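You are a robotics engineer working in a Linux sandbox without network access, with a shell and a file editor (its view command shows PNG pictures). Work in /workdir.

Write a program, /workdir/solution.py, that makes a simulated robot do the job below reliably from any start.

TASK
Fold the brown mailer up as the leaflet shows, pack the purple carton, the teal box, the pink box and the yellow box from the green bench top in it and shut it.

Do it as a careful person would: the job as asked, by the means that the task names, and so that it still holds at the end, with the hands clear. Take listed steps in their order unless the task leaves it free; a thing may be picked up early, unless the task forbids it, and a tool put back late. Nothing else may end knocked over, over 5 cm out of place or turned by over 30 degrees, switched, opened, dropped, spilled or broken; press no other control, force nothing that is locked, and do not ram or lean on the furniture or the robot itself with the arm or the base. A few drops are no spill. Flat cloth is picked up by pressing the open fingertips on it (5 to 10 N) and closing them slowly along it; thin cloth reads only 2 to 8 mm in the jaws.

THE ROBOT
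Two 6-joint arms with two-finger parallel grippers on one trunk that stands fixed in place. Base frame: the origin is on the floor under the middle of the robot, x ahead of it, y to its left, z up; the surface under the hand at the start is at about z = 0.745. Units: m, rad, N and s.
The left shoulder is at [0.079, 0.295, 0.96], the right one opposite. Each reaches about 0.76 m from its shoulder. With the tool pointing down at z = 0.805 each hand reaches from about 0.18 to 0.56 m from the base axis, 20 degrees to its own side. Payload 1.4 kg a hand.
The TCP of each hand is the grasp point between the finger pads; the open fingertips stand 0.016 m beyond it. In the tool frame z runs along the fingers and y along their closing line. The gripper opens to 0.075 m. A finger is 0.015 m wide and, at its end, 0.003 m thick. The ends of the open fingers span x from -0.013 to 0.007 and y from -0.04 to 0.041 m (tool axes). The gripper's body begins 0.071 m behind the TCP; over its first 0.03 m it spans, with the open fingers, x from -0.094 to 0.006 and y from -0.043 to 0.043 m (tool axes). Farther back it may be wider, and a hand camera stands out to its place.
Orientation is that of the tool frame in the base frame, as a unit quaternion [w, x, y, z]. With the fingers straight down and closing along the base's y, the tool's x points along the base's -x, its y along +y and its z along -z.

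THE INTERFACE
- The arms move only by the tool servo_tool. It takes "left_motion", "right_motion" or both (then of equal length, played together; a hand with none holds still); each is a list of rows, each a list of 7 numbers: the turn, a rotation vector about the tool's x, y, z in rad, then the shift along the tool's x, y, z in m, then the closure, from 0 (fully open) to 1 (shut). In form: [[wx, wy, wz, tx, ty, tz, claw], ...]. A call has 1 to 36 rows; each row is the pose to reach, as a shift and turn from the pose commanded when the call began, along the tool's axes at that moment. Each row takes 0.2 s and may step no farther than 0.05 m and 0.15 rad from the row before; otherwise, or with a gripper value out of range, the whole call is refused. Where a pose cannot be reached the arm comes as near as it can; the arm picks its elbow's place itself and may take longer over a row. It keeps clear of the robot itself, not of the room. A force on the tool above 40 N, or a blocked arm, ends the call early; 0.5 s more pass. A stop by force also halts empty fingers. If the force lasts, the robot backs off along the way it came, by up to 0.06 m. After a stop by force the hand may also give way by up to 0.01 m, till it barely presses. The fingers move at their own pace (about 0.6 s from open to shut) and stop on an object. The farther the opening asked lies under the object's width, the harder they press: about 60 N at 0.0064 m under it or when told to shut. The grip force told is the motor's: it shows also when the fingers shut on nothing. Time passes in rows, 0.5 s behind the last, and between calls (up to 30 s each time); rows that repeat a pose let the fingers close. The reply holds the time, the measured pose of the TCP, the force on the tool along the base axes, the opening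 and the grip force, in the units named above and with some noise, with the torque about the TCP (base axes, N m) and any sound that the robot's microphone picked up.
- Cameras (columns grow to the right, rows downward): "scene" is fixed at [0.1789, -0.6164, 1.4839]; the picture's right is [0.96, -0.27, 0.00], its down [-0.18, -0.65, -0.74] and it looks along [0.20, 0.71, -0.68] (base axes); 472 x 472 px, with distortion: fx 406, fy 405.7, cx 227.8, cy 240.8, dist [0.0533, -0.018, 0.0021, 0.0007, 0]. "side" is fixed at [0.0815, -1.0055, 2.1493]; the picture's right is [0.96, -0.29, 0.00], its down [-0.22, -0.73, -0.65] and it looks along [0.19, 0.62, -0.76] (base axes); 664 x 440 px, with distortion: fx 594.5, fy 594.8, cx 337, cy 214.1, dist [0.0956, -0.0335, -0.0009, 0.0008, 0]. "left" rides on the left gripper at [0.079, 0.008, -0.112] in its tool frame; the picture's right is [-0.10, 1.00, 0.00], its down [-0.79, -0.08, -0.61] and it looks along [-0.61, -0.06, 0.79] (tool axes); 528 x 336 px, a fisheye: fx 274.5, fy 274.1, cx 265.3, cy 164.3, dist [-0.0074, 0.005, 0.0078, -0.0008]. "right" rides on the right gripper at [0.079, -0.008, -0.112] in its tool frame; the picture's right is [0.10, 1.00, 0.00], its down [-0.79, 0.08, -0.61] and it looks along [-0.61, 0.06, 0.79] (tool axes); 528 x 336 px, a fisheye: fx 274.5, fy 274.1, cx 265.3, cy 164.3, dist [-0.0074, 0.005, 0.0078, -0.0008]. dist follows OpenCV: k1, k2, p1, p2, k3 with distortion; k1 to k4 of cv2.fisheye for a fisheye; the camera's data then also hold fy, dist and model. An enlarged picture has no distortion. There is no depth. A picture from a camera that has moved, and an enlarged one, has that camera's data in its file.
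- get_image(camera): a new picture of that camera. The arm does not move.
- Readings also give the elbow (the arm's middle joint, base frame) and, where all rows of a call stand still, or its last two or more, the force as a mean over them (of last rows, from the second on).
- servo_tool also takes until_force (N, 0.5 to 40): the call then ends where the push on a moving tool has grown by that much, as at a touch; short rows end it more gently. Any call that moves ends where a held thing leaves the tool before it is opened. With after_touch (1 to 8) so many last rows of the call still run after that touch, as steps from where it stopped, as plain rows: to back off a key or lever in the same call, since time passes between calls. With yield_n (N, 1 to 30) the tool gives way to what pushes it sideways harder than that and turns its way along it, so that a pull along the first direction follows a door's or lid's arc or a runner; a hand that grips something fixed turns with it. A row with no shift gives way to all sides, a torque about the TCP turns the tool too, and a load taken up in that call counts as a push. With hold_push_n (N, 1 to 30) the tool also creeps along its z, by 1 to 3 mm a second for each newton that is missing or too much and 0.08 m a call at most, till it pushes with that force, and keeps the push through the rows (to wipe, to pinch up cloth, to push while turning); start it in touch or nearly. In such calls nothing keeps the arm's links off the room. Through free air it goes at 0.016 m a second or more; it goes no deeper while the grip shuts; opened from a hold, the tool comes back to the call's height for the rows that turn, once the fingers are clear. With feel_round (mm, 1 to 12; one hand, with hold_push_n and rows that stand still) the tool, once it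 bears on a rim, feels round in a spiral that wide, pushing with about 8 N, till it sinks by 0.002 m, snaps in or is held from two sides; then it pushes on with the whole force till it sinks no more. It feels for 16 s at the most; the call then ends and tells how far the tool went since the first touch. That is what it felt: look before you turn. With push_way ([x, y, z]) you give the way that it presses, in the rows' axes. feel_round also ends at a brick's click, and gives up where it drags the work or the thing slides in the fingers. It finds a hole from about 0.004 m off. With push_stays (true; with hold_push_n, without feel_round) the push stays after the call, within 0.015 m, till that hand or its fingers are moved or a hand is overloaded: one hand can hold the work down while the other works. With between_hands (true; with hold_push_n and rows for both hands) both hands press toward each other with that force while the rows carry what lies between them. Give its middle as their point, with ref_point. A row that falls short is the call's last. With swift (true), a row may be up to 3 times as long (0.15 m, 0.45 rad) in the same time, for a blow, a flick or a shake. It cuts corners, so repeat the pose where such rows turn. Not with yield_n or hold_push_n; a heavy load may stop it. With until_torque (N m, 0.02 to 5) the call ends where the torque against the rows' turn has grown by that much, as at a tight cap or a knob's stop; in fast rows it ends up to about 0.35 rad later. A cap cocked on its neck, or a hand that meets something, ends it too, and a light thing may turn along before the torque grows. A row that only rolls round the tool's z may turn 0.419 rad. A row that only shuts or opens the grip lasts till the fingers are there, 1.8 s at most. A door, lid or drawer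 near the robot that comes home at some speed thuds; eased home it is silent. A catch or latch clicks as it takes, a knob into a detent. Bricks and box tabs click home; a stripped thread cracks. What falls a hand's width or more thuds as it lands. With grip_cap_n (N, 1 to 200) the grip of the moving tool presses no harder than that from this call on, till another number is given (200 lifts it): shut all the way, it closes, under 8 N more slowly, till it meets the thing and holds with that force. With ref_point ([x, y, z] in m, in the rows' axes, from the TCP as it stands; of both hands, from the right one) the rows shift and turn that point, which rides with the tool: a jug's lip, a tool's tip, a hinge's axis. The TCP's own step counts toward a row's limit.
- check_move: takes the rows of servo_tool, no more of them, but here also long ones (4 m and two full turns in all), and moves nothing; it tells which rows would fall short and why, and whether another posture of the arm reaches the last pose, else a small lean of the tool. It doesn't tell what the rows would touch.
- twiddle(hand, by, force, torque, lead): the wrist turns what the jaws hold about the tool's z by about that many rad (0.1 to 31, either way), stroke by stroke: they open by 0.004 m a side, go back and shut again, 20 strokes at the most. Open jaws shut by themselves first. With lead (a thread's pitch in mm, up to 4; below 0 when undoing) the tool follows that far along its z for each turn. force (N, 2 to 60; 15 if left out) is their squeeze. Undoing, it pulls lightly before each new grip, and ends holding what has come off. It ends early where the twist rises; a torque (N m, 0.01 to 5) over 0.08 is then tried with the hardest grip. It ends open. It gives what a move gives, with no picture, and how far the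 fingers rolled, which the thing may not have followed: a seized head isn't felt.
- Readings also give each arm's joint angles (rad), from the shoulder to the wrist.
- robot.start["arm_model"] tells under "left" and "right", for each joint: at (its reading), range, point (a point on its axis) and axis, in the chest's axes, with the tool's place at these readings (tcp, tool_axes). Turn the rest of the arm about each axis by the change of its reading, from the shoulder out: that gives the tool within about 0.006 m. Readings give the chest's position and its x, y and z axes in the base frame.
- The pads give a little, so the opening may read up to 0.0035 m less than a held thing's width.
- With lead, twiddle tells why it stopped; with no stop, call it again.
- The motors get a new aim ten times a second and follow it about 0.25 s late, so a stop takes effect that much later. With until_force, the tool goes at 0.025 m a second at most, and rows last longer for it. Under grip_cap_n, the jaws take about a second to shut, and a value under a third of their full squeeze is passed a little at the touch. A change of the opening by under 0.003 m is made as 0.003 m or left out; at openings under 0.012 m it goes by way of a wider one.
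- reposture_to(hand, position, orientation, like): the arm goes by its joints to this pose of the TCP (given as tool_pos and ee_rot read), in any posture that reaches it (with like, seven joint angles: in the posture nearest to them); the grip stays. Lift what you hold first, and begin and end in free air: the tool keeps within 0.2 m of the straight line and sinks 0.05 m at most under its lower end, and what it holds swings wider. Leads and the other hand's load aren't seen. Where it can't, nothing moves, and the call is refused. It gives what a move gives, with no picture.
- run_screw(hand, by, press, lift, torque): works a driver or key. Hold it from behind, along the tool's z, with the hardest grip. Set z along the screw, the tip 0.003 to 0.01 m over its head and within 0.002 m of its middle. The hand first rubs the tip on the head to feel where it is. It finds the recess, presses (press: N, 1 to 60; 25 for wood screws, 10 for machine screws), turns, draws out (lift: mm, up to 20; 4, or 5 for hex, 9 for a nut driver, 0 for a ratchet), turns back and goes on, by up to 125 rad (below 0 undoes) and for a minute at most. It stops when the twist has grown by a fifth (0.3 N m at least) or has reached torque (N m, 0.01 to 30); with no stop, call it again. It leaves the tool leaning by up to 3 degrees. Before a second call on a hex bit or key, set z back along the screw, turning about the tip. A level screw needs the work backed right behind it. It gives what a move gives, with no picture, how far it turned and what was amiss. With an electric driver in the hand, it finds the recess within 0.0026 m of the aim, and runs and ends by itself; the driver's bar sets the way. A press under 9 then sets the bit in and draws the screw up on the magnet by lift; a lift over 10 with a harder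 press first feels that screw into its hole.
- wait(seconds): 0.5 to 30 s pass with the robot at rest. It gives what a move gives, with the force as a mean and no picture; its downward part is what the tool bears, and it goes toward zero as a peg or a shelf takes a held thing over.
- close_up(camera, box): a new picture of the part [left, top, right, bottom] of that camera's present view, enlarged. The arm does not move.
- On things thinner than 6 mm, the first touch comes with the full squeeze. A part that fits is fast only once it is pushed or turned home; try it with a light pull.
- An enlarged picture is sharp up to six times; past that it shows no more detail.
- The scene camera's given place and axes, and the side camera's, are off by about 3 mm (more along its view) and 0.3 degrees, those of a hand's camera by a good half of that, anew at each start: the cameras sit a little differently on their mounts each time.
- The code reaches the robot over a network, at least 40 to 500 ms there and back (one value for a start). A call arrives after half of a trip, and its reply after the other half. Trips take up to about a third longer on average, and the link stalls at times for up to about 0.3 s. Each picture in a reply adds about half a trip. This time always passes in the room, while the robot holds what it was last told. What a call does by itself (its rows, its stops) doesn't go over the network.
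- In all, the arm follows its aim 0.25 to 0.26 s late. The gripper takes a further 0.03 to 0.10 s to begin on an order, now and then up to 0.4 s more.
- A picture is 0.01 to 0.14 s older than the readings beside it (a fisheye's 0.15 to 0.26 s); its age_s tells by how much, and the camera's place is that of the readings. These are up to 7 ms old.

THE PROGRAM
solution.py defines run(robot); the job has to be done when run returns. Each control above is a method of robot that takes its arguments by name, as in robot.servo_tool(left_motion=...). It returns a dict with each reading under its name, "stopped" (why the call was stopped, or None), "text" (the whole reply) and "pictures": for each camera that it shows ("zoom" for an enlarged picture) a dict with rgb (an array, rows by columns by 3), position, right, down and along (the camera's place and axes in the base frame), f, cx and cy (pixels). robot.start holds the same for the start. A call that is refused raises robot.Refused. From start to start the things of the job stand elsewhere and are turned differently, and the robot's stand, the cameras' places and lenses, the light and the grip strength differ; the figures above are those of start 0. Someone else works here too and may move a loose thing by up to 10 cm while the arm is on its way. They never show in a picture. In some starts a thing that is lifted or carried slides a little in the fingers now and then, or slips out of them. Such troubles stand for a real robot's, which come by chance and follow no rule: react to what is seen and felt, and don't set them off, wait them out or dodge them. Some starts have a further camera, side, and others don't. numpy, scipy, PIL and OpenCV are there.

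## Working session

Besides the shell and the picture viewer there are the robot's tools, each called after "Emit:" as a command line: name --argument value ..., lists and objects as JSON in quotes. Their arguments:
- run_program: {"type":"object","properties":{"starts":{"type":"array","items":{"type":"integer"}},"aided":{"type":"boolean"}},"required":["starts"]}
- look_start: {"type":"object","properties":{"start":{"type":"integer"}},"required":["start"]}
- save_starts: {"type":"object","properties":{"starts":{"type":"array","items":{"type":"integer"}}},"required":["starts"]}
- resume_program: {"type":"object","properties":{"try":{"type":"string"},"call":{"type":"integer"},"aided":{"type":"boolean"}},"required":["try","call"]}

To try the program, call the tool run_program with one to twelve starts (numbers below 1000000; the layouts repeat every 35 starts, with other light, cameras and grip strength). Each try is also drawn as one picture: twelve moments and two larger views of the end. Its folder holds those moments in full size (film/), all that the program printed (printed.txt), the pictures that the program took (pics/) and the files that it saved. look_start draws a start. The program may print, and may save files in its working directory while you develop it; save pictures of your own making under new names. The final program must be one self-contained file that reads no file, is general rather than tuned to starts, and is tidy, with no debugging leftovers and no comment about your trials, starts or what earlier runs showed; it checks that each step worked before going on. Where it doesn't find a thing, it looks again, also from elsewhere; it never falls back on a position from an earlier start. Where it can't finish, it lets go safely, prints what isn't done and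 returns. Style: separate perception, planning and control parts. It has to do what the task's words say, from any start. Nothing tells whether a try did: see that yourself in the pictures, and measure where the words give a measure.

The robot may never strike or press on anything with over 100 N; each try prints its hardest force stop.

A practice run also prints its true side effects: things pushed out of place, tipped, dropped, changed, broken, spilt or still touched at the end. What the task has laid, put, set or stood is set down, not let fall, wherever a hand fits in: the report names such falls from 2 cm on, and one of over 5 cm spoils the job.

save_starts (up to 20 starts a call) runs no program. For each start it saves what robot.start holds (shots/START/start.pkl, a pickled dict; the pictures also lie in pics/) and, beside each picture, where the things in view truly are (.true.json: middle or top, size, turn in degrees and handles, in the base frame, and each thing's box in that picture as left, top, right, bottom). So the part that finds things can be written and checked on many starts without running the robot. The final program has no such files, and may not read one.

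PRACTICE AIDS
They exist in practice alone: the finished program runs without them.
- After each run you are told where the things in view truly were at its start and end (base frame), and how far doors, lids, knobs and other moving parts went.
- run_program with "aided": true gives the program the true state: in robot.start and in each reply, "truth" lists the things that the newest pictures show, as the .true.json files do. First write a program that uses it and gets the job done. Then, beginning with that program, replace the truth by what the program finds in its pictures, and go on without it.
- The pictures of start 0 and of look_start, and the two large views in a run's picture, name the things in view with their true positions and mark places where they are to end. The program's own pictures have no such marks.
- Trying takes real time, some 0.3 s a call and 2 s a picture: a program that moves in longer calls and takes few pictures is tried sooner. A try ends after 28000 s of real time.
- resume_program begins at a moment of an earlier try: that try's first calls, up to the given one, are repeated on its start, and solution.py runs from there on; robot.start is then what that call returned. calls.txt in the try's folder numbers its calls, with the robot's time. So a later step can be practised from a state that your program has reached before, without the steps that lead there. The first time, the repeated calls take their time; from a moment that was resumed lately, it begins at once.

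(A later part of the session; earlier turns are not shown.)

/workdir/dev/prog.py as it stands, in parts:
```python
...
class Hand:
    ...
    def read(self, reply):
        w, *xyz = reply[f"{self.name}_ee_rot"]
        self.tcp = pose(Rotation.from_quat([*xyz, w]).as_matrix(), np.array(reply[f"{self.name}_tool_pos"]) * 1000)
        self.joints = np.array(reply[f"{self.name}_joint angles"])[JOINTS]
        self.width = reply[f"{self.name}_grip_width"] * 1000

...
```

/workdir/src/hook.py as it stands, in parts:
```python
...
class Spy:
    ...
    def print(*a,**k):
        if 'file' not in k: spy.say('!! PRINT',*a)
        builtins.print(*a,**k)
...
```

```bash
cd /workdir; cat src/hook.py; sed -n 230,345p src/4_planning.py
```

```text
import os, pickle, sys, time, traceback, copy

def _short(k):
    k=k.replace('brown mailer ','').replace('wall top','top').replace(' wall','').replace('lid wing','wing').replace('tuck flap','tuck')
    return k
def _tiny(k): return k.replace('right ','R').replace('left ','L').replace('front ear','fe').replace('back ear','be').replace('front','f').replace('back','b')
def _f(v,d=0): return '('+' '.join(f'{x:.{d}f}' for x in v)+')'

class Spy:
    def __init__(s,robot):
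        s.r,s.n,s.start,s.Refused,s.things,s.t=robot,0,robot.start,robot.Refused,{},0
        s.out=open('log.txt','w');s.take(robot.start);s.shown={};s.offset=np.eye(4);s.pics=[];s.fric=[]
    def take(s,r):
        s.t=r.get('t',s.t);s.last=r
        if r.get('truth') is not None:
            s.fresh={t['name'] for t in r['truth']}
            for t in r['truth']: s.things[t['name']]=t
    def __getattr__(s,name):
        def call(**k):
            try: r=getattr(s.r,name)(**k)
            except s.Refused as e: s.say('!! refused',name,e);raise
            s.n+=1;s.take(r)
            if r.get('stopped') or 'out of reach' in r['text'] or r.get('heard'):
                s.say('!!' if not r.get('heard') or r.get('stopped') else '..',*[l for l in r['text'].split('\n') if not l.startswith(('t:','left_','right_','left joint','right joint','chest','stops so far'))])
            return r
        return call
    def say(s,*a): print(f'#{s.n} {s.t:.0f}s',*a,file=s.out,flush=True)
    def angles(s): return {_short(k):t['now'] for k,t in s.things.items() if 'now' in t and k.startswith('brown')}
    def true_place(s,name='brown mailer'):
        t=s.things.get(name)
        if t: return s.offset@on_bench(t['centre'][0]*1000,t['centre'][1]*1000,t['yaw']+(90 if name!='brown mailer' else 0))
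    def news(s):
        out=[]
        for k,v in s.angles().items():
            if abs(v-s.shown.get(k,0))>=(1 if k in('front','back') and 85<v<95 else 2): s.shown[k]=v;out.append(f'{_tiny(k)}={v:.0f}')
        for k in ('brown mailer',*BOX_SIZES):
            t=s.things.get(k)
            if t:
                v=np.r_[np.array(t['centre'])*1000-[0,0,745],t['yaw'],t.get('tilt',0)]
                if k[0]!='b' and 'brown mailer' in s.things and s.angles().get('left inner',0)>80:
                    m=s.things['brown mailer'];w=bench_place(inverse(on_bench(m['centre'][0]*1000,m['centre'][1]*1000,m['yaw']))@on_bench(v[0],v[1],v[3]+90))
                    if abs(w[0])<150: v[:2]=w[:2];v[3]=wrapped(w[2],90)
                if np.abs(v-s.shown.get(k,999)).max()>=3: s.shown[k]=v;out.append(('M' if k[0]=='b' else k[:2])+_f(v))
        return ' '.join(out)

def _caller():
    f=sys._getframe(2);names=[]
    while f and len(names)<2:
        if isinstance(f.f_locals.get('self'),Job) and f.f_code.co_name not in('move','until','attempt','look','pick','locate') and f.f_code.co_name[0] not in '<_': names.append(f.f_code.co_name)
        f=f.f_back
    return names[0] if names else '?'

def _slim(p): return {**{k:v for k,v in p.items() if k!='rgb'},'png':cv2.imencode('.png',p['rgb'])[1]}

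def run(robot):
    spy=Spy(robot);resume=HOOK.get('resume');states={};looks=[]
    if resume:
        first,st=pickle.load(open(f'/workdir/runs/{resume[0]}/states.pkl','rb'));st=st[resume[1]];spy.start=first;spy.n=resume[1]
    first=spy.start
    job=Job(spy);rig=job.rig
    if resume:
        for h,hand in job.hands.items():
            hand.read(robot.start);e,hand.sent,(tip,op,F,M),rest=st['hands'][h];hand.arm.errors=e;hand.adrift=False;hand.order=Order(Target(tip,op,F,M),*rest)
        for k,v in st['job'].items(): setattr(job,k,v)
        job.bench=st['bench'] and Bench(*st['bench'])
        for k,v in st['boxes'].items(): job.boxes[k].__dict__.update(v)
        job.eyes.fixed,job.eyes.tints,spy.offset=st['fixed'],st['tints'],st['offset'];spy.things={**st['things'],**spy.things}
    def save(step):
        states[spy.n]=copy.deepcopy(dict(step=step,hands={h:(x.arm.errors,x.sent,(x.aim.tip,x.aim.opening,x.aim.force,x.aim.torque),(x.order.tcp,x.order.ordered,x.order.planned,x.order.way)) for h,x in job.hands.items()},
            bench=job.bench and (job.bench.front,job.bench.back,job.bench.left),job={k:v for k,v in job.__dict__.items() if k not in('rig','hands','eyes','boxes','bench') and not callable(v)},boxes={k:b.__dict__ for k,b in job.boxes.items()},fixed=job.eyes.fixed,tints=job.eyes.tints,offset=spy.offset,things=spy.things))
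    def dump():
        pickle.dump((first,states),open('states.pkl','wb'));pickle.dump(looks,open('looks.pkl','wb'));pickle.dump(spy.fric,open('fric.pkl','wb'))
    move0=rig.move
    def move(frame=np.eye(4),**k):
        try: move0(frame,**k)
        except Failed as e: spy.say('!! failed',_caller(),e);raise
        L=[];W=job.place if job.place is not None else np.eye(4)
        for h in HANDS:
            if h in k:
                x=job.hands[h];T,A=inverse(W)@x.tip,inverse(W)@x.aim.tip;F=W[:3,:3].T@x.aim.force;r=np.degrees(rotation_vector(T@inverse(A)))
                L.append(f"{h[0]}{_f(A[:3,3])}e{_f((T-A)[:3,3])}"+(f'r{_f(r)}' if length(r)>3 else '')+(f'F{_f(F)}' if length(F)>.5 else '')+(f'w{x.width:.1f}' if abs(x.width-x.aim.opening)>1.5 else '')+('R'+_f(spy.last[h+'_wrist_force']) if length(np.array(spy.last[h+'_wrist_force']))>22 else ''))
                if length(F)<.01: spy.fric.append((h,x.order.way.copy(),x.order.ordered-x.joints,x.joints,k.get('hold',0),_caller()))
        spy.say(_caller(),*L,'|',spy.news())
    rig.move=move
    init0=View.__init__
    def init(v,picture,place,tint): init0(v,picture,place,tint);v.raw=(picture,tint)
    View.__init__=init
    def keep(kind,views,**k): looks.append(dict(kind=kind,n=spy.n,who=_caller(),views=[(_slim(v.raw[0]),v.place,v.raw[1]) for v in views],true=spy.true_place(),angles=spy.angles(),things=copy.deepcopy(spy.things),offset=spy.offset,**copy.deepcopy(k)))
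    G=globals();fit0=G['fit_mailer']
    def fit(views,place,angles,unsure,*a,**k):
        t=time.process_time();out=fit0(views,place,angles,unsure,*a,**k);t=time.process_time()-t;keep('mailer',views,place=place,given=angles,unsure=unsure,out=out)
        p,a,mis=out;T=spy.true_place();TA=spy.angles()
        if T is None:
            spy.say('LOOK',_caller(),_f(bench_place(p)),' '.join(f'{_tiny(k)}={a[k]:.0f}' for k in unsure),f'mis {mis:.3f}');return out
        d=bench_place(inverse(T)@p);bad=[k for k in unsure if k in TA and abs(a[k]-TA[k])>10];off=length(np.array(d[:2]))>6 or abs(d[2])>3.5
        spy.say('LOOK',_caller(),'d'+_f(d,1),' '.join(f'{_tiny(k)}={a[k]:.0f}/{TA.get(k,np.nan):.0f}' for k in unsure),f'mis {mis:.3f} {t:.1f}s','!! OFF' if (bad or off) and job.bench is not None else '')
        if HOOK.get('fix') and job.bench is not None and (bad or off or mis>.05): return (T if off else p),{**a,**{k:TA[k] for k in bad}},0
        return out
    G['fit_mailer']=fit
    cam0=G['fit_camera']
    def cam(view,blank,place,*a):
        out=cam0(view,blank,place,*a);keep('camera',[view],blank=blank,place=place,out=out)
        spy.say('CAM',None if out is None else _f(apart(view.place,out),1));return out
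    G['fit_camera']=cam
    bench0=G['measure_bench']
    def bench(views):
        out=bench0(views);keep('bench',views);spy.say('BENCH',_f((out.front,out.back,out.left)));return out
    G['measure_bench']=bench
    cal0=job.calibrate
    def cal():
        ok=cal0();T=spy.true_place()
        if T is not None: spy.offset=job.place@inverse(T)@spy.offset
        spy.say('CAL',ok,'' if T is None else _f(bench_place(inverse(T)@job.place),1),*[_f(x.arm.errors/Arm.ERROR_SIZES,1) for x in job.hands.values()]);return ok
    job.calibrate=cal
    acal0=Arm.calibrate
    def acal(a,S):
        m=acal0(a,S)
        if len(S)>=7: spy.say('ARM',a.side,_f(m,1))
        return m
    Arm.calibrate=acal
    loc0=job.locate
    def locate(box,views,near=None):
        was=box.place;ok=loc0(box,views,near);T=spy.true_place(box.name);keep('box',views,name=box.name,near=near,out=box.place if ok else None,mailer=job.place)
        d=None if T is None or not ok else bench_place(inverse(T)@box.place);d=d and (d[0],d[1],wrapped(d[2],180))
        off=T is not None and (not ok or length(np.array(d[:2]))>7 or abs(d[2])>8)
        spy.say('BOX',box.colour,ok,_f(bench_place(box.place)) if ok else '','d'+_f(d,1) if d else '','!! OFF' if off else '')
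        if off and HOOK.get('fix') and box.name in spy.fresh: box.place=on_bench(*bench_place(T),job.ground_at(T[:3,3]));return True
        return ok
    job.locate=locate
    bj0,sb0=job.has_moved,G['fit_box']
    def bj(hand,box):
        got=[]
        def sb(views,b,*a):
            p=sb0(views,b,*a);got.append(p);keep('jaws',views,name=b.name,near=b.place,out=p);return p
        G['fit_box']=sb
        try: moved=bj0(hand,box)
        finally: G['fit_box']=sb0
        T=spy.true_place(box.name)
        spy.say('JAWS',box.colour,moved,'seen',_f(bench_place(inverse(box.place)@got[0])) if got and got[0] is not None else got,'true','' if T is None else _f(bench_place(inverse(box.place)@T)),'!! MOVED' if moved else '')
        return moved
    job.has_moved=bj
    look0=job.look
    def look(*a,**k):
        look0(*a,**k);save('look')
    job.look=look
    global print
    import builtins
    def print(*a,**k):
        if 'file' not in k: spy.say('!! PRINT',*a)
        builtins.print(*a,**k)
    try:
        if HOOK.get('script'): exec(HOOK['script'],dict(G,job=job,spy=spy,rig=rig));return
        steps=job.steps()[HOOK.get('first',0):HOOK.get('last',99)]
        for name,step in steps:
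            save(name);dump();spy.say('== STEP',name,'|',spy.news())
            try:
                if HOOK.get('drag') and name.startswith('clear'):
                    for b in job.boxes.values():
                        if b.place[0,3]<250 and abs(b.place[1,3])>290:
                            spy.say('!! DRAG',b.colour);job.draw_nearer('left' if b.place[1,3]>0 else 'right',b)
                step()
            except (Failed,robot.Refused) as e:
                print(f'Stopped in {name}: {e}');save('failed');job.let_go();break
        else: save('end');spy.say('== END',spy.news(),{_tiny(k):round(v) for k,v in spy.angles().items()})
    except Exception:
        print(traceback.format_exc())
    finally: dump()


def packing_grasps(box):
    return [box_grasp(box, 25 if box.size[1] > 30 else 12, azimuth) for azimuth in (0, 180)]


def packed_pose(box):
    """The box's pose in the mailer at the moment when its lowest edge touches the floor."""
    x, y, yaw, about_x, about_y = PACKING[box.name]
    tilted = pose(rotation(np.radians([about_x, about_y, 0])) @ rotation(Z * np.radians(yaw)), (x, y, 0))
    return shift(z=CARD - carried(tilted, box.corners)[:, 2].min()) @ tilted


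def nudging(box):
    start, end, lean = NUDGES[box.name]
    axes = rotation(Y * np.radians(lean)) @ (packed_pose(box) @ packing_grasps(box)[0])[:3, :3]
    return Target(pose(axes, start), 0), Target(pose(axes, end), 0)


def over(target, height):
    """Higher up in the mailer, on a line that leans with the hand and away from the lid."""
    return target.shifted(-target.tip[0, 2] * height, -.07 * height, height)


def beside(target):
    """Clear of the mailer's left wall."""
    return over(target, 80).shifted(x=-165 - target.tip[0, 3])


# ---- Sliding the blank (base frame) --------------------------------------------------

PRESSING_SPOTS = folded(inner_points(15, 14), {}) * (1, 1, 0)


def next_slide(place, goal, bench):
    """A place on the way to the goal that one stroke reaches."""
    yaw, wanted = bench_place(place)[2], bench_place(goal)[2]
    middle, end = carried(place, BLANK_MIDDLE), carried(goal, BLANK_MIDDLE)
    if abs(wrapped(wanted - yaw)) > 32:
        turned = on_bench(0, 0, yaw + 35 * np.sign(wrapped(wanted - yaw)))
        end[0] = min(end[0], bench.back - 10 - carried(turned, BORDER - BLANK_MIDDLE)[:, 0].max())
        end[0] = max(end[0], bench.front + 90)
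    else:
        turned = on_bench(0, 0, yaw + 1.12 * wrapped(wanted - yaw))
    end = middle + (end - middle) * min(1.1, 110 / (length(end - middle) + 1))
    return pose(turned[:3, :3], end) @ shift(*-BLANK_MIDDLE)


def sliding(arm, start, end, bench):
    """The stroke of one hand that presses on the blank and takes it from start to end."""
    centred = shift(*BLANK_MIDDLE)
    places = [between(start @ centred, end @ centred, share) @ inverse(centred) for share in np.linspace(0, 1, 9)]
    tracks = np.array([carried(place, PRESSING_SPOTS) for place in places]).swapaxes(0, 1) + Z
    wanted = carried(places[4], BLANK_MIDDLE) - (25, 135 * arm.side, 0)
    for track in sorted(tracks, key=lambda track: length((track[4] - wanted) * (.7, 1, 0))):
        stroke, nearest = [], track[:, 0].min()
        for point, step in zip(track, np.diff(track, axis=0, prepend=track[:1])):
            away = point - arm.shoulder
            lean = min(np.interp(length(away[:2]), (300, 560), (12, 30)), np.interp(nearest, (250, 400), (-22, 30)))
            stroke.append(fingertip(point, (lean, np.degrees(np.arctan2(-away[1], -away[0])), 180))
                          .pressing(3.6 * unit(step) - 8 * Z))
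        if nearest > max(bench.front + 25, 250) and arm.margins([target.tip for target in stroke]).min() > .25:
            return stroke
    raise Failed("the blank lies out of reach")


# ---- The front and back walls (from here on in the mailer's frame) -------------------

FRONT_DEPTH = 68
FRONT_EDGE = np.array([52.0, -127, 0])
HOLDING_DOWN = fingertip((-25, 32, 1), (20, 150, 90))


def spanning_front(angle, span, inner=0, outer=0, height=-3):
    """One pad on the front wall's crease and one at its edge, each pressing down so hard."""
    crease = np.array([55, -59, CARD])
    edge = carried(panel_poses({"front": angle})["front"], (55, -127, 0)) + Z * CARD / 2
    way = unit(edge - crease - Z * CARD * (angle <= 0))
    axes = np.column_stack([-X, -way, np.cross(X, way)]) @ rotation(Y * np.radians(-10))
    target = Target(pose(axes, crease + Z * height + way * span / 2 - 6 * axes[:, 0]), span)
    return target.pressing(-inner * Z, (6, span / 2, 0)).pressing(-outer * Z, (6, -span / 2, 0))


def front_push(angle, force):
    """One pad of the open jaws lifts the front wall by its edge, then pushes it over well below that."""
    low, inset = max(0, 60 - angle), np.interp(angle, (12, 40, 75, 130), (8, 15, 31, 23))
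    pad = behind("front", {"front": angle}, 52, -127 + inset * cosd(low), inset * sind(low) + min(2, angle / 30))
    axes, panel = leaning(30, -90, 90), panel_poses({"front": angle})["front"]
    target = Target(pose(axes, np.maximum(pad, (-np.inf, -np.inf, 7)) - 22 * axes[:, 1]), 44)
    return target.pressing(force * (panel[:3, 2] + low / 60 * panel[:3, 1]), (0, 22, 0))


def front_hold(angle):
    return pinching("front", {"front": angle}, 45, -105, (0, 1), -1)


def propped(place, angle):
    """The blank tilted up on its right and far corners, so that a hand gets under its left."""
    return place @ turn_about((240, 53, 0), (-94, 162, 0), angle)


def back_hold(angle, slant=29, x=-118, y=108):
    return pinching("back", {"back": angle}, x, y, (cosd(slant), -sind(slant)), -1)


def back_turn(start, angle):
    """In the base frame: the back wall is turned up while the blank comes down and swings round."""
    x, y, yaw = bench_place(start)
    x, yaw, tilt = lookup(angle, [(0, x, yaw, 24), (30, x, -60, 12), (60, 410, -75, 0), (100, 420, -88, 0)])
    moment = 30 + 2 * angle
    target = back_hold(angle).moved(propped(on_bench(x, y, yaw), tilt))
    down = moment / 118 + np.interp(angle, (70, 130), (0, 2))
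    return Target(target.tip, 0, -down * Z, .6 * moment * on_bench(x, y, yaw)[:3, 0])


# ---- The ears and side walls (planned on the right side) -----------------------------
```

```bash
cd /workdir; sed -n 345,461p src/4_planning.py; ls runs/086_start51 runs/086_start51/film; grep -n "PANELS" -A32 src/2_models.py | sed -n 1,70p
```

```text
# ---- The ears and side walls (planned on the right side) -----------------------------

SIDE_GRIP, SIDE_LEAN = -14, 25      # so far to the front and so leaning, the hand's body misses the lid


def handle(angle):
    return pinching("front", {"front": angle}, 50, -85, (-sind(20), cosd(20)), -1)


def ear_push(wall, wall_angle, angle, effort=1, gap=3):
    if wall == "back":
        give, azimuth = lookup(angle, [(0, 0, 20), (30, 3, 16), (60, 1.5, 12), (90, 0, 9.7), (150, -5, 5)])
        attitude, y = (42, azimuth, -15), 78
    else:
        give, attitude, y = 0, (38, np.interp(angle, (0, 60, 140), (-20, 0, 10)), 180), -78
    ear = f"right {wall} ear"
    return pushing(ear, {wall: wall_angle + give, ear: angle}, 135, y, gap, attitude, effort * (.5 + angle / 200))


def ear_hold(back, ear):
    return pinching("right back ear", {"back": back, "right back ear": ear}, 122, 88, (-sind(42), -cosd(42)), 1)


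def side_jaws(point, outward, forward, opening=0, force=(0, 0, 0)):
    """Jaws that close along x, with the inner pad at a point, leaning outward and to the robot."""
    axes = axes_along(-np.array([sind(outward), -sind(forward) * cosd(outward), cosd(forward) * cosd(outward)]), -Y)
    return Target(pose(axes, point - axes[:, 1] * opening / 2), opening).pressing(force, (0, opening / 2, 0))


def side_roll(outer, curl, room=20):
    """One pad raises the side and curls it over; the other comes down outside the outer wall."""
    angles, total = {"right outer": outer, "right top": curl / 2, "right inner": curl / 2}, outer + curl
    outward, forward = lookup(total, [(0, 60, 0), (60, 55, 8), (135, 22, SIDE_LEAN), (195, 18, SIDE_LEAN), (250, 0, SIDE_LEAN)])
    slant, inset = max(0, 107 - outward - total), np.interp(total, (195, 245), (28, 18))
    point = behind("right inner", angles, 240 - inset * cosd(slant), SIDE_GRIP, 2 + inset * sind(slant))
    outside = 99.6 + 68 * cosd(outer) + np.interp(total, (185, 220), (room, min(room, 3)))
    opening = np.interp(total, (120, 150), (0, 1)) * (outside - point[0]) / cosd(outward)
    force = np.interp(total, (0, 60, 135, 270), (.3, .7, 1.4, 2.3)) * inward("right inner", angles)
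    return side_jaws(point, outward, forward, min(WIDEST, opening), force)


def side_right(outer, force, gap=1, outward=60, opening=WIDEST):
    """The outer pad rights a wall that is curled already, while the inner one comes over the curl."""
    angles = {"right outer": outer}
    jaws = side_jaws(behind("right outer", angles, 152, SIDE_GRIP, gap), outward, SIDE_LEAN + (outward - 22) / 2, opening)
    return Target(jaws.tip @ shift(y=opening), opening).pressing(force * inward("right outer", angles), (0, -opening / 2, 0))


def side_approach(x, height):
    return side_jaws(np.array([x, SIDE_GRIP, height]), 60, 0)


def side_raise(outer):
    return side_roll(outer, outer * 8 / 15 - 1)


def side_hold(height):
    return side_jaws(np.array([94.7, SIDE_GRIP, height]), 0, SIDE_LEAN - 5)


# ---- The lid -------------------------------------------------------------------------

WING_HEIGHT = 122       # higher up, the finger would be in the tuck's way
LID_TIPPED, LID_TUCKED = 42, 65


def lid_turn(angle):
    return turn_about((0, 59, 69.4), X, angle)


def wing_jaws(pad, opening, lid):
    """Jaws from the side, with the front pad at a point that tips with the lid. The wrist follows only so far."""
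    tipped = lid_turn(min(lid, 53))[:3, :3]
    return Target(pose(tipped @ leaning(68, 0, 180), carried(lid_turn(lid), pad) + tipped[:, 1] * opening / 2), opening)


def wing_push(angle, lid, effort=1, gap=3):
    """The front pad folds the wing in, while the other comes behind the lid."""
    angles, lever = {**WALLS_UP, "right wing": angle}, np.interp(lid, (0, LID_TUCKED), (40, 14))
    pad = behind("right wing", angles, 87.4 + lever, WING_HEIGHT + 57.6, gap)
    force = effort * np.interp(angle, (0, 20, 150), (0, .6, 1.8)) * inward("right wing", {**angles, "lid": lid})
    return wing_jaws(pad, max(0, 72 - pad[1]), lid).pressing(force)


def wing_pinch(lid):
    return wing_jaws(np.array([65, 60.4 - 2 * CARD, WING_HEIGHT]), 2 * CARD, lid).opened(0)


def on_lid(panel, lid, tuck, distance, gap=0):
    """A point on the outside of the lid or the tuck, at a distance from the crease between them."""
    return behind(panel, {**WALLS_UP, "lid": lid, "tuck": tuck}, 30, 242 + distance * (1 if panel == "tuck" else -1), gap)


def lid_jaws(pad, slope, opening, rear=False, force=(0, 0, 0)):
    """Jaws astride the tuck's crease, with the front or the rear pad at a point."""
    way, sign = Y * cosd(slope) + Z * sind(slope), -1 if rear else 1
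    tip = pose(axes_along(np.cross(way, X), X), pad + sign * way * opening / 2)
    return Target(tip, opening).pressing(force, (0, sign * opening / 2, 0))


def astride_tuck(lid, span, force=0):
    """Jaws on the wedge of the lid and the tuck, where this is folded as far as the wings let it."""
    target = lid_jaws(on_lid("tuck", lid, 115, span / 2 / sind(32.5)), lid - 32.5, span)
    return target.pressing(force * unit(target.tip[:3, 2] - 1.5 * Z))       # steeply, or the mailer would slide


def lid_press(lid, force, gap=0, slope=0, opening=WIDEST, reach=40):
    return lid_jaws(on_lid("lid", lid, 90, reach, gap), slope, min(opening, WIDEST), True, -force * Z)


def tuck_push(angle, force, gap=2):
    """The front pad pushes the tuck of the tipped lid round, while the rear one comes over the lid."""
    push = force * inward("tuck", {**WALLS_UP, "lid": LID_TIPPED, "tuck": angle})
    slope, opening = lookup(angle, [(0, 12, 68), (50, 7, 68), (80, 7, 68), (105, 7, 58)])
    return lid_jaws(on_lid("tuck", LID_TIPPED, angle, 45, gap), slope, opening, force=push)


runs/086_start51:
calls.txt
film
film.png
fric.pkl
log.txt
looks.pkl
pics
printed.txt
solution.py
states.pkl

runs/086_start51/film:
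00_0s.png
01_32s.png
02_67s.png
03_96s.png
04_142s.png
05_200s.png
06_279s.png
07_406s.png
08_578s.png
09_680s.png
10_796s.png
11_926s.png
189:PANELS = mailer_panels()
190-WALLS_UP = {"front": 90, "back": 90}
191-
192-
193-def panel_poses(angles):
194-    """For each panel the pose that takes its place in the blank to its place after folding."""
195-    poses = {"base": shift(z=CARD / 2)}
196:    for name, (parent, _, point, axis) in PANELS.items():
197-        if parent:
198-            angle = angles.get(name, 0)
199-            poses[name] = poses[parent] @ turn_about(point, axis, angle) if angle else poses[parent]
200-    return poses
201-
202-
203-def folded(points, angles):
204-    """Joins points that are given per panel, in the blank, after folding."""
205-    poses = panel_poses(angles)
206-    return np.vstack([carried(poses[name], part) for name, part in points.items()])
207-
208-
209-def blank_border():
210-    """Points on the flat blank's border and the outward normals there."""
211-    points, normals = [], []
212:    for name, (_, outline, _, _) in PANELS.items():
213-        corners = along_outline(outline, 6)
214-        for a, b in zip(corners, np.roll(corners, -1, axis=0)):
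215-            middle, normal = (a + b) / 2, unit([b[1] - a[1], a[0] - b[0]])
216:            if length(b - a) > 3 and all(depth_in(other[1], middle + 0.7 * normal) < 0 for other in PANELS.values()):
217-                points.append(middle)
218-                normals.append(normal)
219-    return in_space(points), in_space(normals)
220-
221-
222-def inner_points(spacing, margin):
223-    """A grid of points on each panel that is wide enough for one."""
224-    grid = list(itertools.product(np.arange(-225, 226, spacing), np.arange(-110, 300, spacing)))
225:    points = {name: [point for point in grid if depth_in(panel[1], point) >= margin] for name, panel in PANELS.items()}
226-    return {name: in_space(part) for name, part in points.items() if part}
227-
228-
229-BORDER, BORDER_NORMALS = blank_border()
230:OUTLINES = {name: in_space(along_outline(panel[1], 60)) for name, panel in PANELS.items()}
231-SURFACE = inner_points(25, 4)
232-BLANK_MIDDLE = 55 * Y
233-
234-# The edges that are cut across the flutes show as dark lines, even in front of other card.
235-FLUTED_EDGES = {"front": in_space([(x, -127) for x in range(-90, 91, 5) if abs(x) > 12])}
236-for _hand, (_wall, _way) in itertools.product(HANDS, (("front", -1), ("back", 1))):
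237-    _xs = np.arange(100, 150, 3)
238-    _ys = np.interp(_xs, (95, 125.3, 150), (125.6, 123.2, 109.3))
239-    FLUTED_EDGES[f"{_hand} {_wall} ear"] = in_space(np.column_stack([SIDE[_hand] * _xs, _way * _ys]))
240-
241-
242-class Box:
243-    """One of the things to pack. Its frame lies under its middle, with x along its length."""
244-
245-    def __init__(self, name, size):
246-        self.name, self.size = name, np.array(size, float)
247-        self.colour = name.split()[0]
248-        self.radius = length(self.size[:2]) / 2
249-        self.corners = np.array(list(itertools.product((-.5, .5), (-.5, .5), (0, 1)))) * self.size
250-        self.place = None
251-        self.packed = False
252-
253-
254-class Bench:
255-    """The room on the bench. A window sill stands out over its left end."""
256-
257-    SILL_DEPTH, SILL_UNDERSIDE = 62, 855
258-
```

```bash
cd /workdir; sed -n 449,486p src/6_job.py; for s in 51 41 45 46 47 48 50 62 91 95 89 43; do echo "--- $s"; grep -E "LOOK (hold_back_ear|crease_right|fold_ears)" runs/086_start$s/log.txt | head -8 | tail -4| cut -c1-175; done
```

```text
    # ---- The ears and side walls -----------------------------------------------------

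    def fold_ears(self):
        for hand in HANDS:
            ears = [f"{hand} front ear", f"{hand} back ear"]
            unsure = {"front": (45, 110), "back": (40, 100), **dict.fromkeys(ears, (-20, 130))}

            def attempt():
                self.hold_front_wall(OTHER[hand], self.bench.for_ears)
                self.look([hand], {"back": (40, 100)})
                for wall, ear in zip(("front", "back"), ears):
                    if self.angles[ear] < 60:
                        self.fold_ear(hand, wall)
                self.rig.move(**{hand: [resting(hand)]})
                self.release(OTHER[hand])
                self.look(HANDS, unsure)

            self.until(lambda: min(self.angles[ear] for ear in ears) >= 60, attempt, f"a {hand} ear stands out", 4, unsure)

    def hold_front_wall(self, hand, place):
        [[taken], [upright]] = [for_hand(hand, [handle(angle)])[hand] for angle in (self.angles["front"], 90)]
        self.rig.move(**{hand: [resting(hand)]}, speed=220)
        self.grasp(hand, taken, 40, (1, 5), 85)
        self.bring(hand, upright, place, 14)
        self.angles["front"] = 90
        return upright

    def fold_ear(self, hand, wall):
        ear, wall_angle, top = f"{hand} {wall} ear", self.angles[wall], 148
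        start = max(0, self.angles[ear])
        ready, leaving = ear_push(wall, wall_angle, start, 0, 14), ear_push(wall, wall_angle, 55, 0)
        self.move(**for_hand(hand, [ready.shifted(70, -15, 55), ready.shifted(50, 0, 10), ready]), hold=1)
        self.move(**for_hand(hand, [ear_push(wall, wall_angle, angle) for angle in np.linspace(start, top, 15)]), speed=60)
        self.rig.wait(12 if wall == "back" else 2)
        self.move(**for_hand(hand, [ear_push(wall, wall_angle, angle, max(0, (angle - 80) / (top - 80)))
                                    for angle in np.linspace(top, 55, 7)[1:]]), speed=50)
        self.move(**for_hand(hand, [leaving.shifted(50, 0, 10), leaving.shifted(70, -15, 55)]))
        self.angles[ear] = 82
--- 51
#308 551s LOOK crease_right_side d(0.5 0.2 -0.2) b=65/65 mis 0.004 0.1s 
#320 575s LOOK crease_right_side d(0.3 0.3 -0.6) Router=36/36 b=65/65 mis 0.002 0.2s 
#329 586s LOOK hold_back_ear d(1.1 0.7 -0.4) b=74/74 mis 0.004 0.1s 
#384 675s LOOK hold_back_ear d(0.0 -0.1 -0.5) b=74/75 mis 0.004 0.1s 
--- 41
#301 585s LOOK fold_ears d(-1.2 -0.2 0.4) f=86/90 b=66/66 Rfe=91/93 Rbe=87/90 mis 0.006 0.5s 
#311 601s LOOK crease_right_side d(-0.4 -0.7 -0.0) b=66/66 mis 0.011 0.1s 
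#323 626s LOOK crease_right_side d(-0.2 -0.5 -0.0) Router=35/35 b=67/67 mis 0.004 0.2s 
#334 642s LOOK hold_back_ear d(-0.2 -1.4 0.2) b=74/74 mis 0.010 0.1s 
--- 45
#290 635s LOOK fold_ears d(0.8 -0.3 0.2) f=86/90 b=62/62 Rfe=87/90 Rbe=88/93 mis 0.003 0.5s 
#300 654s LOOK crease_right_side d(0.8 -0.2 0.0) b=62/63 mis 0.004 0.1s 
#312 682s LOOK crease_right_side d(0.7 0.6 -0.4) Router=35/34 b=64/63 mis 0.003 0.2s 
#322 699s LOOK hold_back_ear d(1.6 0.9 -0.3) b=74/74 mis 0.004 0.1s 
--- 46
#310 594s LOOK fold_ears d(0.2 -1.1 -0.4) f=87/89 b=64/64 Rfe=84/90 Rbe=85/91 mis 0.003 0.5s 
#320 610s LOOK crease_right_side d(-0.8 -1.1 -0.1) b=64/65 mis 0.005 0.1s 
#333 636s LOOK crease_right_side d(0.1 0.5 -0.1) Router=36/36 b=65/65 mis 0.003 0.2s 
#343 651s LOOK hold_back_ear d(1.3 -0.5 0.4) b=74/74 mis 0.005 0.1s 
--- 47
#301 611s LOOK fold_ears d(-1.7 -1.0 -0.0) f=85/90 b=64/65 Rfe=99/92 Rbe=82/86 mis 0.002 0.5s 
#312 630s LOOK crease_right_side d(-2.5 -0.3 0.0) b=65/65 mis 0.003 0.1s 
#324 656s LOOK crease_right_side d(-1.2 -0.0 -0.4) Router=36/36 b=67/66 mis 0.002 0.2s 
#335 674s LOOK hold_back_ear d(-0.0 -1.1 -0.5) b=74/74 mis 0.003 0.1s 
--- 48
#293 578s LOOK fold_ears d(-0.9 0.4 0.8) f=86/90 b=64/64 Rfe=87/91 Rbe=84/90 mis 0.003 0.5s 
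#303 594s LOOK crease_right_side d(-0.2 -0.4 0.5) b=64/64 mis 0.012 0.1s 
#315 620s LOOK crease_right_side d(0.4 1.0 0.2) Router=36/36 b=66/65 mis 0.004 0.2s 
#326 636s LOOK hold_back_ear d(1.7 -0.3 0.7) b=75/75 mis 0.008 0.1s 
--- 50
#303 626s LOOK fold_ears d(-0.6 -1.2 -0.4) f=82/90 b=65/65 Rfe=85/92 Rbe=83/91 mis 0.006 0.4s 
#314 645s LOOK crease_right_side d(-0.4 -1.3 -0.5) b=66/66 mis 0.003 0.1s 
#326 672s LOOK crease_right_side d(-1.7 -0.6 0.3) Router=35/36 b=67/67 mis 0.003 0.2s 
#336 688s LOOK hold_back_ear d(0.1 -1.2 -0.4) b=74/74 mis 0.004 0.1s 
--- 62
#288 539s LOOK fold_ears d(1.5 -0.6 -0.9) f=80/90 b=64/64 Rfe=84/92 Rbe=81/88 mis 0.004 0.5s 
#299 555s LOOK crease_right_side d(2.1 -0.5 -0.6) b=65/65 mis 0.006 0.1s 
#311 579s LOOK crease_right_side d(1.5 -0.7 -0.6) Router=35/35 b=67/66 mis 0.003 0.2s 
#321 592s LOOK hold_back_ear d(2.3 -1.2 -0.5) b=73/74 mis 0.004 0.1s 
--- 91
#306 605s LOOK fold_ears d(-0.9 0.3 0.1) f=87/90 b=66/66 Rfe=89/91 Rbe=88/90 mis 0.003 0.5s 
#316 621s LOOK crease_right_side d(-2.5 -0.6 -0.1) b=66/67 mis 0.005 0.1s 
#328 647s LOOK crease_right_side d(-1.0 -0.4 -0.1) Router=35/35 b=67/67 mis 0.002 0.2s 
#339 663s LOOK hold_back_ear d(-0.1 0.3 -0.4) b=74/74 mis 0.003 0.1s 
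--- 95
#359 651s LOOK fold_ears d(-0.7 0.4 0.1) f=81/90 b=62/62 Rfe=84/90 Rbe=91/93 mis 0.009 0.5s 
#370 667s LOOK crease_right_side d(-1.0 -1.5 0.5) b=62/63 mis 0.004 0.1s 
#382 692s LOOK crease_right_side d(-0.8 -0.5 -0.0) Router=36/37 b=64/64 mis 0.002 0.2s 
#393 707s LOOK hold_back_ear d(0.3 1.0 0.5) b=73/74 mis 0.021 0.1s 
--- 89
#339 634s LOOK fold_ears d(-1.0 -1.1 0.5) f=81/89 b=67/66 Rfe=86/89 Rbe=86/89 mis 0.002 0.4s 
#350 650s LOOK crease_right_side d(-0.7 -2.1 0.6) b=67/67 mis 0.006 0.1s 
#362 674s LOOK crease_right_side d(-0.4 -1.5 0.6) Router=35/35 b=69/68 mis 0.002 0.2s 
#373 687s LOOK hold_back_ear d(1.0 -1.4 0.0) b=74/74 mis 0.004 0.1s 
--- 43
#292 581s LOOK fold_ears d(0.1 -0.8 -0.4) f=89/90 b=65/66 Rfe=91/92 Rbe=81/85 mis 0.002 0.6s 
#302 598s LOOK crease_right_side d(-0.9 -1.7 -0.1) b=65/66 mis 0.003 0.1s 
#314 624s LOOK crease_right_side d(-0.9 -0.7 -0.5) Router=35/36 b=66/66 mis 0.002 0.2s 
#325 640s LOOK hold_back_ear d(1.0 -1.9 0.5) b=74/74 mis 0.008 0.1s 
```

```bash
cd /workdir; cat > tools/ls1.py <<'E'
import glob,re,sys
for d in sorted(glob.glob('runs/0[78]*_start*')):
    try: L=open(d+'/log.txt').read().split('\n')
    except: continue
    i=[k for k,l in enumerate(L) if 'STEP roll the side' in l]
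    if not i: continue
    L=L[i[0]:]
    r=[l for l in L if re.search(r'lock_side r\(95 -14 \d+\)e.*F\(0 0 -(24|23|21|19)\)',l)]
    l_=[l for l in L if re.search(r'lock_side l\(-95 -14 \d+\)e.*F\(0 0 -(24|23|21|19)\)',l)]
    f=[re.search(r' f=(\d+)',l).group(1) for l in L if 'LOOK' not in l and re.search(r' f=(\d+)',l)][:8]
    z=[re.search(r'r\(95 -14 (\d+)\)e\(\S+ \S+ (\S+)\)',l).groups() for l in r]
    print(d[5:],len(r),len(l_),'f',' '.join(f),'z',[int(a)+int(b) for a,b in z][:12])
E
python3 tools/ls1.py
```

```text
071_start24 0 0 f 81 14 39 z []
071_start9 0 0 f 82 12 37 z []
072_start1 0 0 f 82 87 83 90 82 79 z []
072_start13 0 0 f 84 86 90 82 90 84 88 91 z []
072_start24 0 0 f 82 85 89 84 90 82 78 76 z []
072_start3 0 0 f 84 88 83 90 84 88 91 88 z []
072_start4 0 0 f 82 92 82 92 82 92 90 83 z []
072_start9 0 0 f 83 86 89 83 90 83 85 83 z []
073_start0 0 0 f 82 86 90 83 90 82 74 71 z []
073_start1 0 0 f 82 85 89 82 90 82 88 89 z []
073_start14 0 0 f 82 84 86 89 82 90 82 92 z []
073_start19 0 0 f 82 85 87 90 82 90 82 88 z []
073_start20 0 0 f 82 85 90 82 90 82 88 89 z []
073_start21 0 0 f 82 86 89 82 90 82 84 82 z []
073_start24 0 0 f 81 84 86 89 83 90 81 79 z []
073_start25 0 0 f 82 85 87 90 83 90 82 92 z []
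073_start3 0 0 f 84 88 90 82 90 84 88 89 z []
073_start7 0 0 f 83 85 87 89 82 90 83 88 z []
073_start8 0 0 f 82 84 89 83 90 82 88 89 z []
073_start9 0 0 f 82 88 89 84 90 82 88 91 z []
075_start0 6 2 f 83 88 87 89 82 90 83 86 z [28, 12, 4, 24, 6, 3]
075_start1 24 0 f 82 85 89 82 90 82 z [28, 18, 3, 24, 13, 3, 25, 14, 9, 26, 14, 3]
075_start14 6 2 f 82 89 82 90 82 86 88 z [29, 9, 4, 26, 5, 4]
075_start19 2 5 f 82 86 87 89 82 90 82 87 z [28, 22]
075_start20 6 2 f 82 85 89 82 90 82 88 89 z [27, 12, 7, 24, 10, 5]
075_start24 6 2 f 82 85 87 89 83 90 83 88 z [25, 18, 3, 25, 17, 0]
075_start25 6 3 f 83 86 90 82 90 83 87 89 z [27, 16, 3, 26, 12, 2]
075_start9 6 5 f 82 86 89 82 90 82 85 87 z [27, 19, 2, 22, 13, 2]
076_start0 2 1 f 83 87 89 83 91 83 88 89 z [22, 3]
076_start1 2 1 f 82 85 87 89 84 90 82 88 z [23, 5]
076_start14 6 1 f 82 86 89 82 90 82 88 89 z [18, 9, 6, 3, 23, 9]
076_start19 3 6 f 81 86 89 82 90 81 88 89 z [24, 12, 9]
076_start20 6 1 f 81 86 89 82 90 81 88 89 z [23, 10, 7, 6, 25, 7]
076_start21 1 1 f 82 87 89 83 90 82 88 89 z [15]
076_start24 6 1 f 82 87 89 80 90 82 88 89 z [22, 11, 8, 7, 24, 4]
076_start25 2 1 f 82 86 90 82 90 82 88 89 z [23, 4]
076_start3 1 1 f 83 86 89 82 90 83 88 89 z [15]
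076_start7 6 5 f 82 86 89 82 90 82 88 89 z [19, 3, 3, 3, 22, 3]
076_start8 2 1 f 83 87 89 82 90 83 88 89 z [26, 16]
076_start9 4 2 f 82 86 89 82 90 82 88 89 z [23, 18, 16, 7]
081_start10 10 1 f 82 86 89 82 90 82 88 89 z [24, 17, 13, 6, 22, 11, 9, 5, 23, 11]
081_start12 4 1 f 82 89 82 90 82 88 89 z [20, 8, 7, 5]
081_start15 2 1 f 82 85 89 82 90 82 88 89 z [25, 13]
081_start16 2 1 f 82 85 87 89 82 90 82 88 z [24, 4]
081_start18 10 6 f 82 84 88 89 83 90 82 88 z [20, 13, 4, 3, 26, 7, 5, 4, 25, 9]
081_start2 10 1 f 82 86 89 83 90 82 88 89 z [19, 7, 5, 6, 25, 6, 6, 6, 26, 10]
081_start22 3 1 f 81 85 86 89 83 90 81 88 z [24, 9, 7]
081_start23 6 2 f 82 88 89 84 90 82 88 89 z [25, 16, 13, 11, 25, 10]
081_start26 2 1 f 82 85 87 89 83 90 82 88 z [25, 11]
081_start27 2 1 f 82 85 86 89 82 90 82 88 z [26, 13]
081_start32 6 1 f 82 86 89 83 90 82 88 89 z [24, 9, 6, 4, 23, 8]
081_start5 2 1 f 83 87 89 83 90 82 88 89 z [24, 6]
082_start11 2 1 f 82 86 89 83 90 82 88 89 z [25, 7]
082_start13 4 1 f 83 86 89 83 90 83 88 89 z [16, 7, 5, 5]
082_start17 6 1 f 82 87 89 83 90 82 88 89 z [17, 4, 5, 6, 28, 5]
082_start28 1 1 f 82 86 88 89 83 90 82 88 z [24]
082_start29 6 1 f 82 85 88 89 82 90 82 88 z [24, 4, 3, 4, 24, 4]
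082_start30 6 1 f 81 85 89 83 90 81 88 89 z [23, 7, 4, 3, 24, 2]
082_start31 6 1 f 83 86 90 81 91 83 88 89 z [17, 2, 2, 2, 24, 2]
082_start33 2 1 f 83 87 85 90 82 90 83 88 z [21, 7]
082_start34 10 1 f 82 86 89 83 90 81 88 89 z [16, 5, 3, 5, 25, 3, 3, 3, 26, 6]
082_start35 2 1 f 82 86 89 83 90 82 88 89 z [24, 9]
082_start4 6 1 f 81 87 89 83 90 81 88 89 z [18, 8, 5, 5, 29, 4]
082_start6 2 1 f 82 86 89 82 90 82 88 89 z [23, 10]
084_start30 2 1 f 81 85 90 82 90 81 88 89 z [23, 5]
084_start49 8 1 f 82 86 87 89 82 90 82 88 z [20, 12, 10, 5, 27, 10, 7, 6]
085_start36 1 1 f 83 86 89 83 90 83 88 89 z [16]
085_start37 6 1 f 81 84 87 89 83 90 81 88 z [19, 10, 7, 5, 27, 8]
085_start38 1 1 f 84 86 88 89 79 82 91 84 z [16]
085_start39 2 1 f 83 85 89 83 90 83 88 89 z [25, 6]
085_start40 2 1 f 82 86 87 90 82 90 82 88 z [22, 9]
085_start42 10 1 f 82 85 89 82 90 82 88 89 z [25, 12, 10, 8, 27, 9, 6, 5, 28, 8]
085_start44 2 1 f 82 87 89 82 90 82 88 89 z [23, 11]
085_start54 6 1 f 83 86 88 90 82 90 83 88 z [18, 8, 6, 6, 28, 5]
085_start56 2 2 f 82 84 87 89 83 90 82 88 z [24, 10]
085_start60 2 1 f 82 80 86 90 83 90 82 88 z [25, 11]
086_start41 2 2 f 81 85 87 89 82 90 81 85 z [25, 15]
086_start43 1 1 f 85 88 90 82 90 85 88 89 z [27]
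086_start45 2 1 f 83 86 87 89 82 90 83 88 z [21, 14]
086_start46 3 1 f 83 86 87 89 81 90 83 88 z [16, 4, 6]
086_start47 4 2 f 82 84 88 89 84 90 82 88 z [23, 18, 14, 6]
086_start48 2 1 f 82 84 87 89 82 90 82 88 z [26, 12]
086_start50 6 1 f 82 85 89 82 90 82 88 89 z [14, 6, 4, 5, 26, 4]
086_start51 48 0 f 83 86 90 82 90 83 z [17, 9, 6, 3, 23, 3, 3, 3, 20, 15, 14, 15]
086_start62 6 1 f 82 85 89 82 90 82 88 89 z [23, 3, 3, 3, 24, 3]
086_start89 10 2 f 81 87 89 81 90 81 88 89 z [27, 3, 3, 3, 22, 5, 4, 4, 22, 4]
086_start91 2 1 f 83 86 87 89 83 90 83 88 z [23, 5]
086_start95 2 1 f 83 86 89 84 90 83 88 89 z [26, 7]
```

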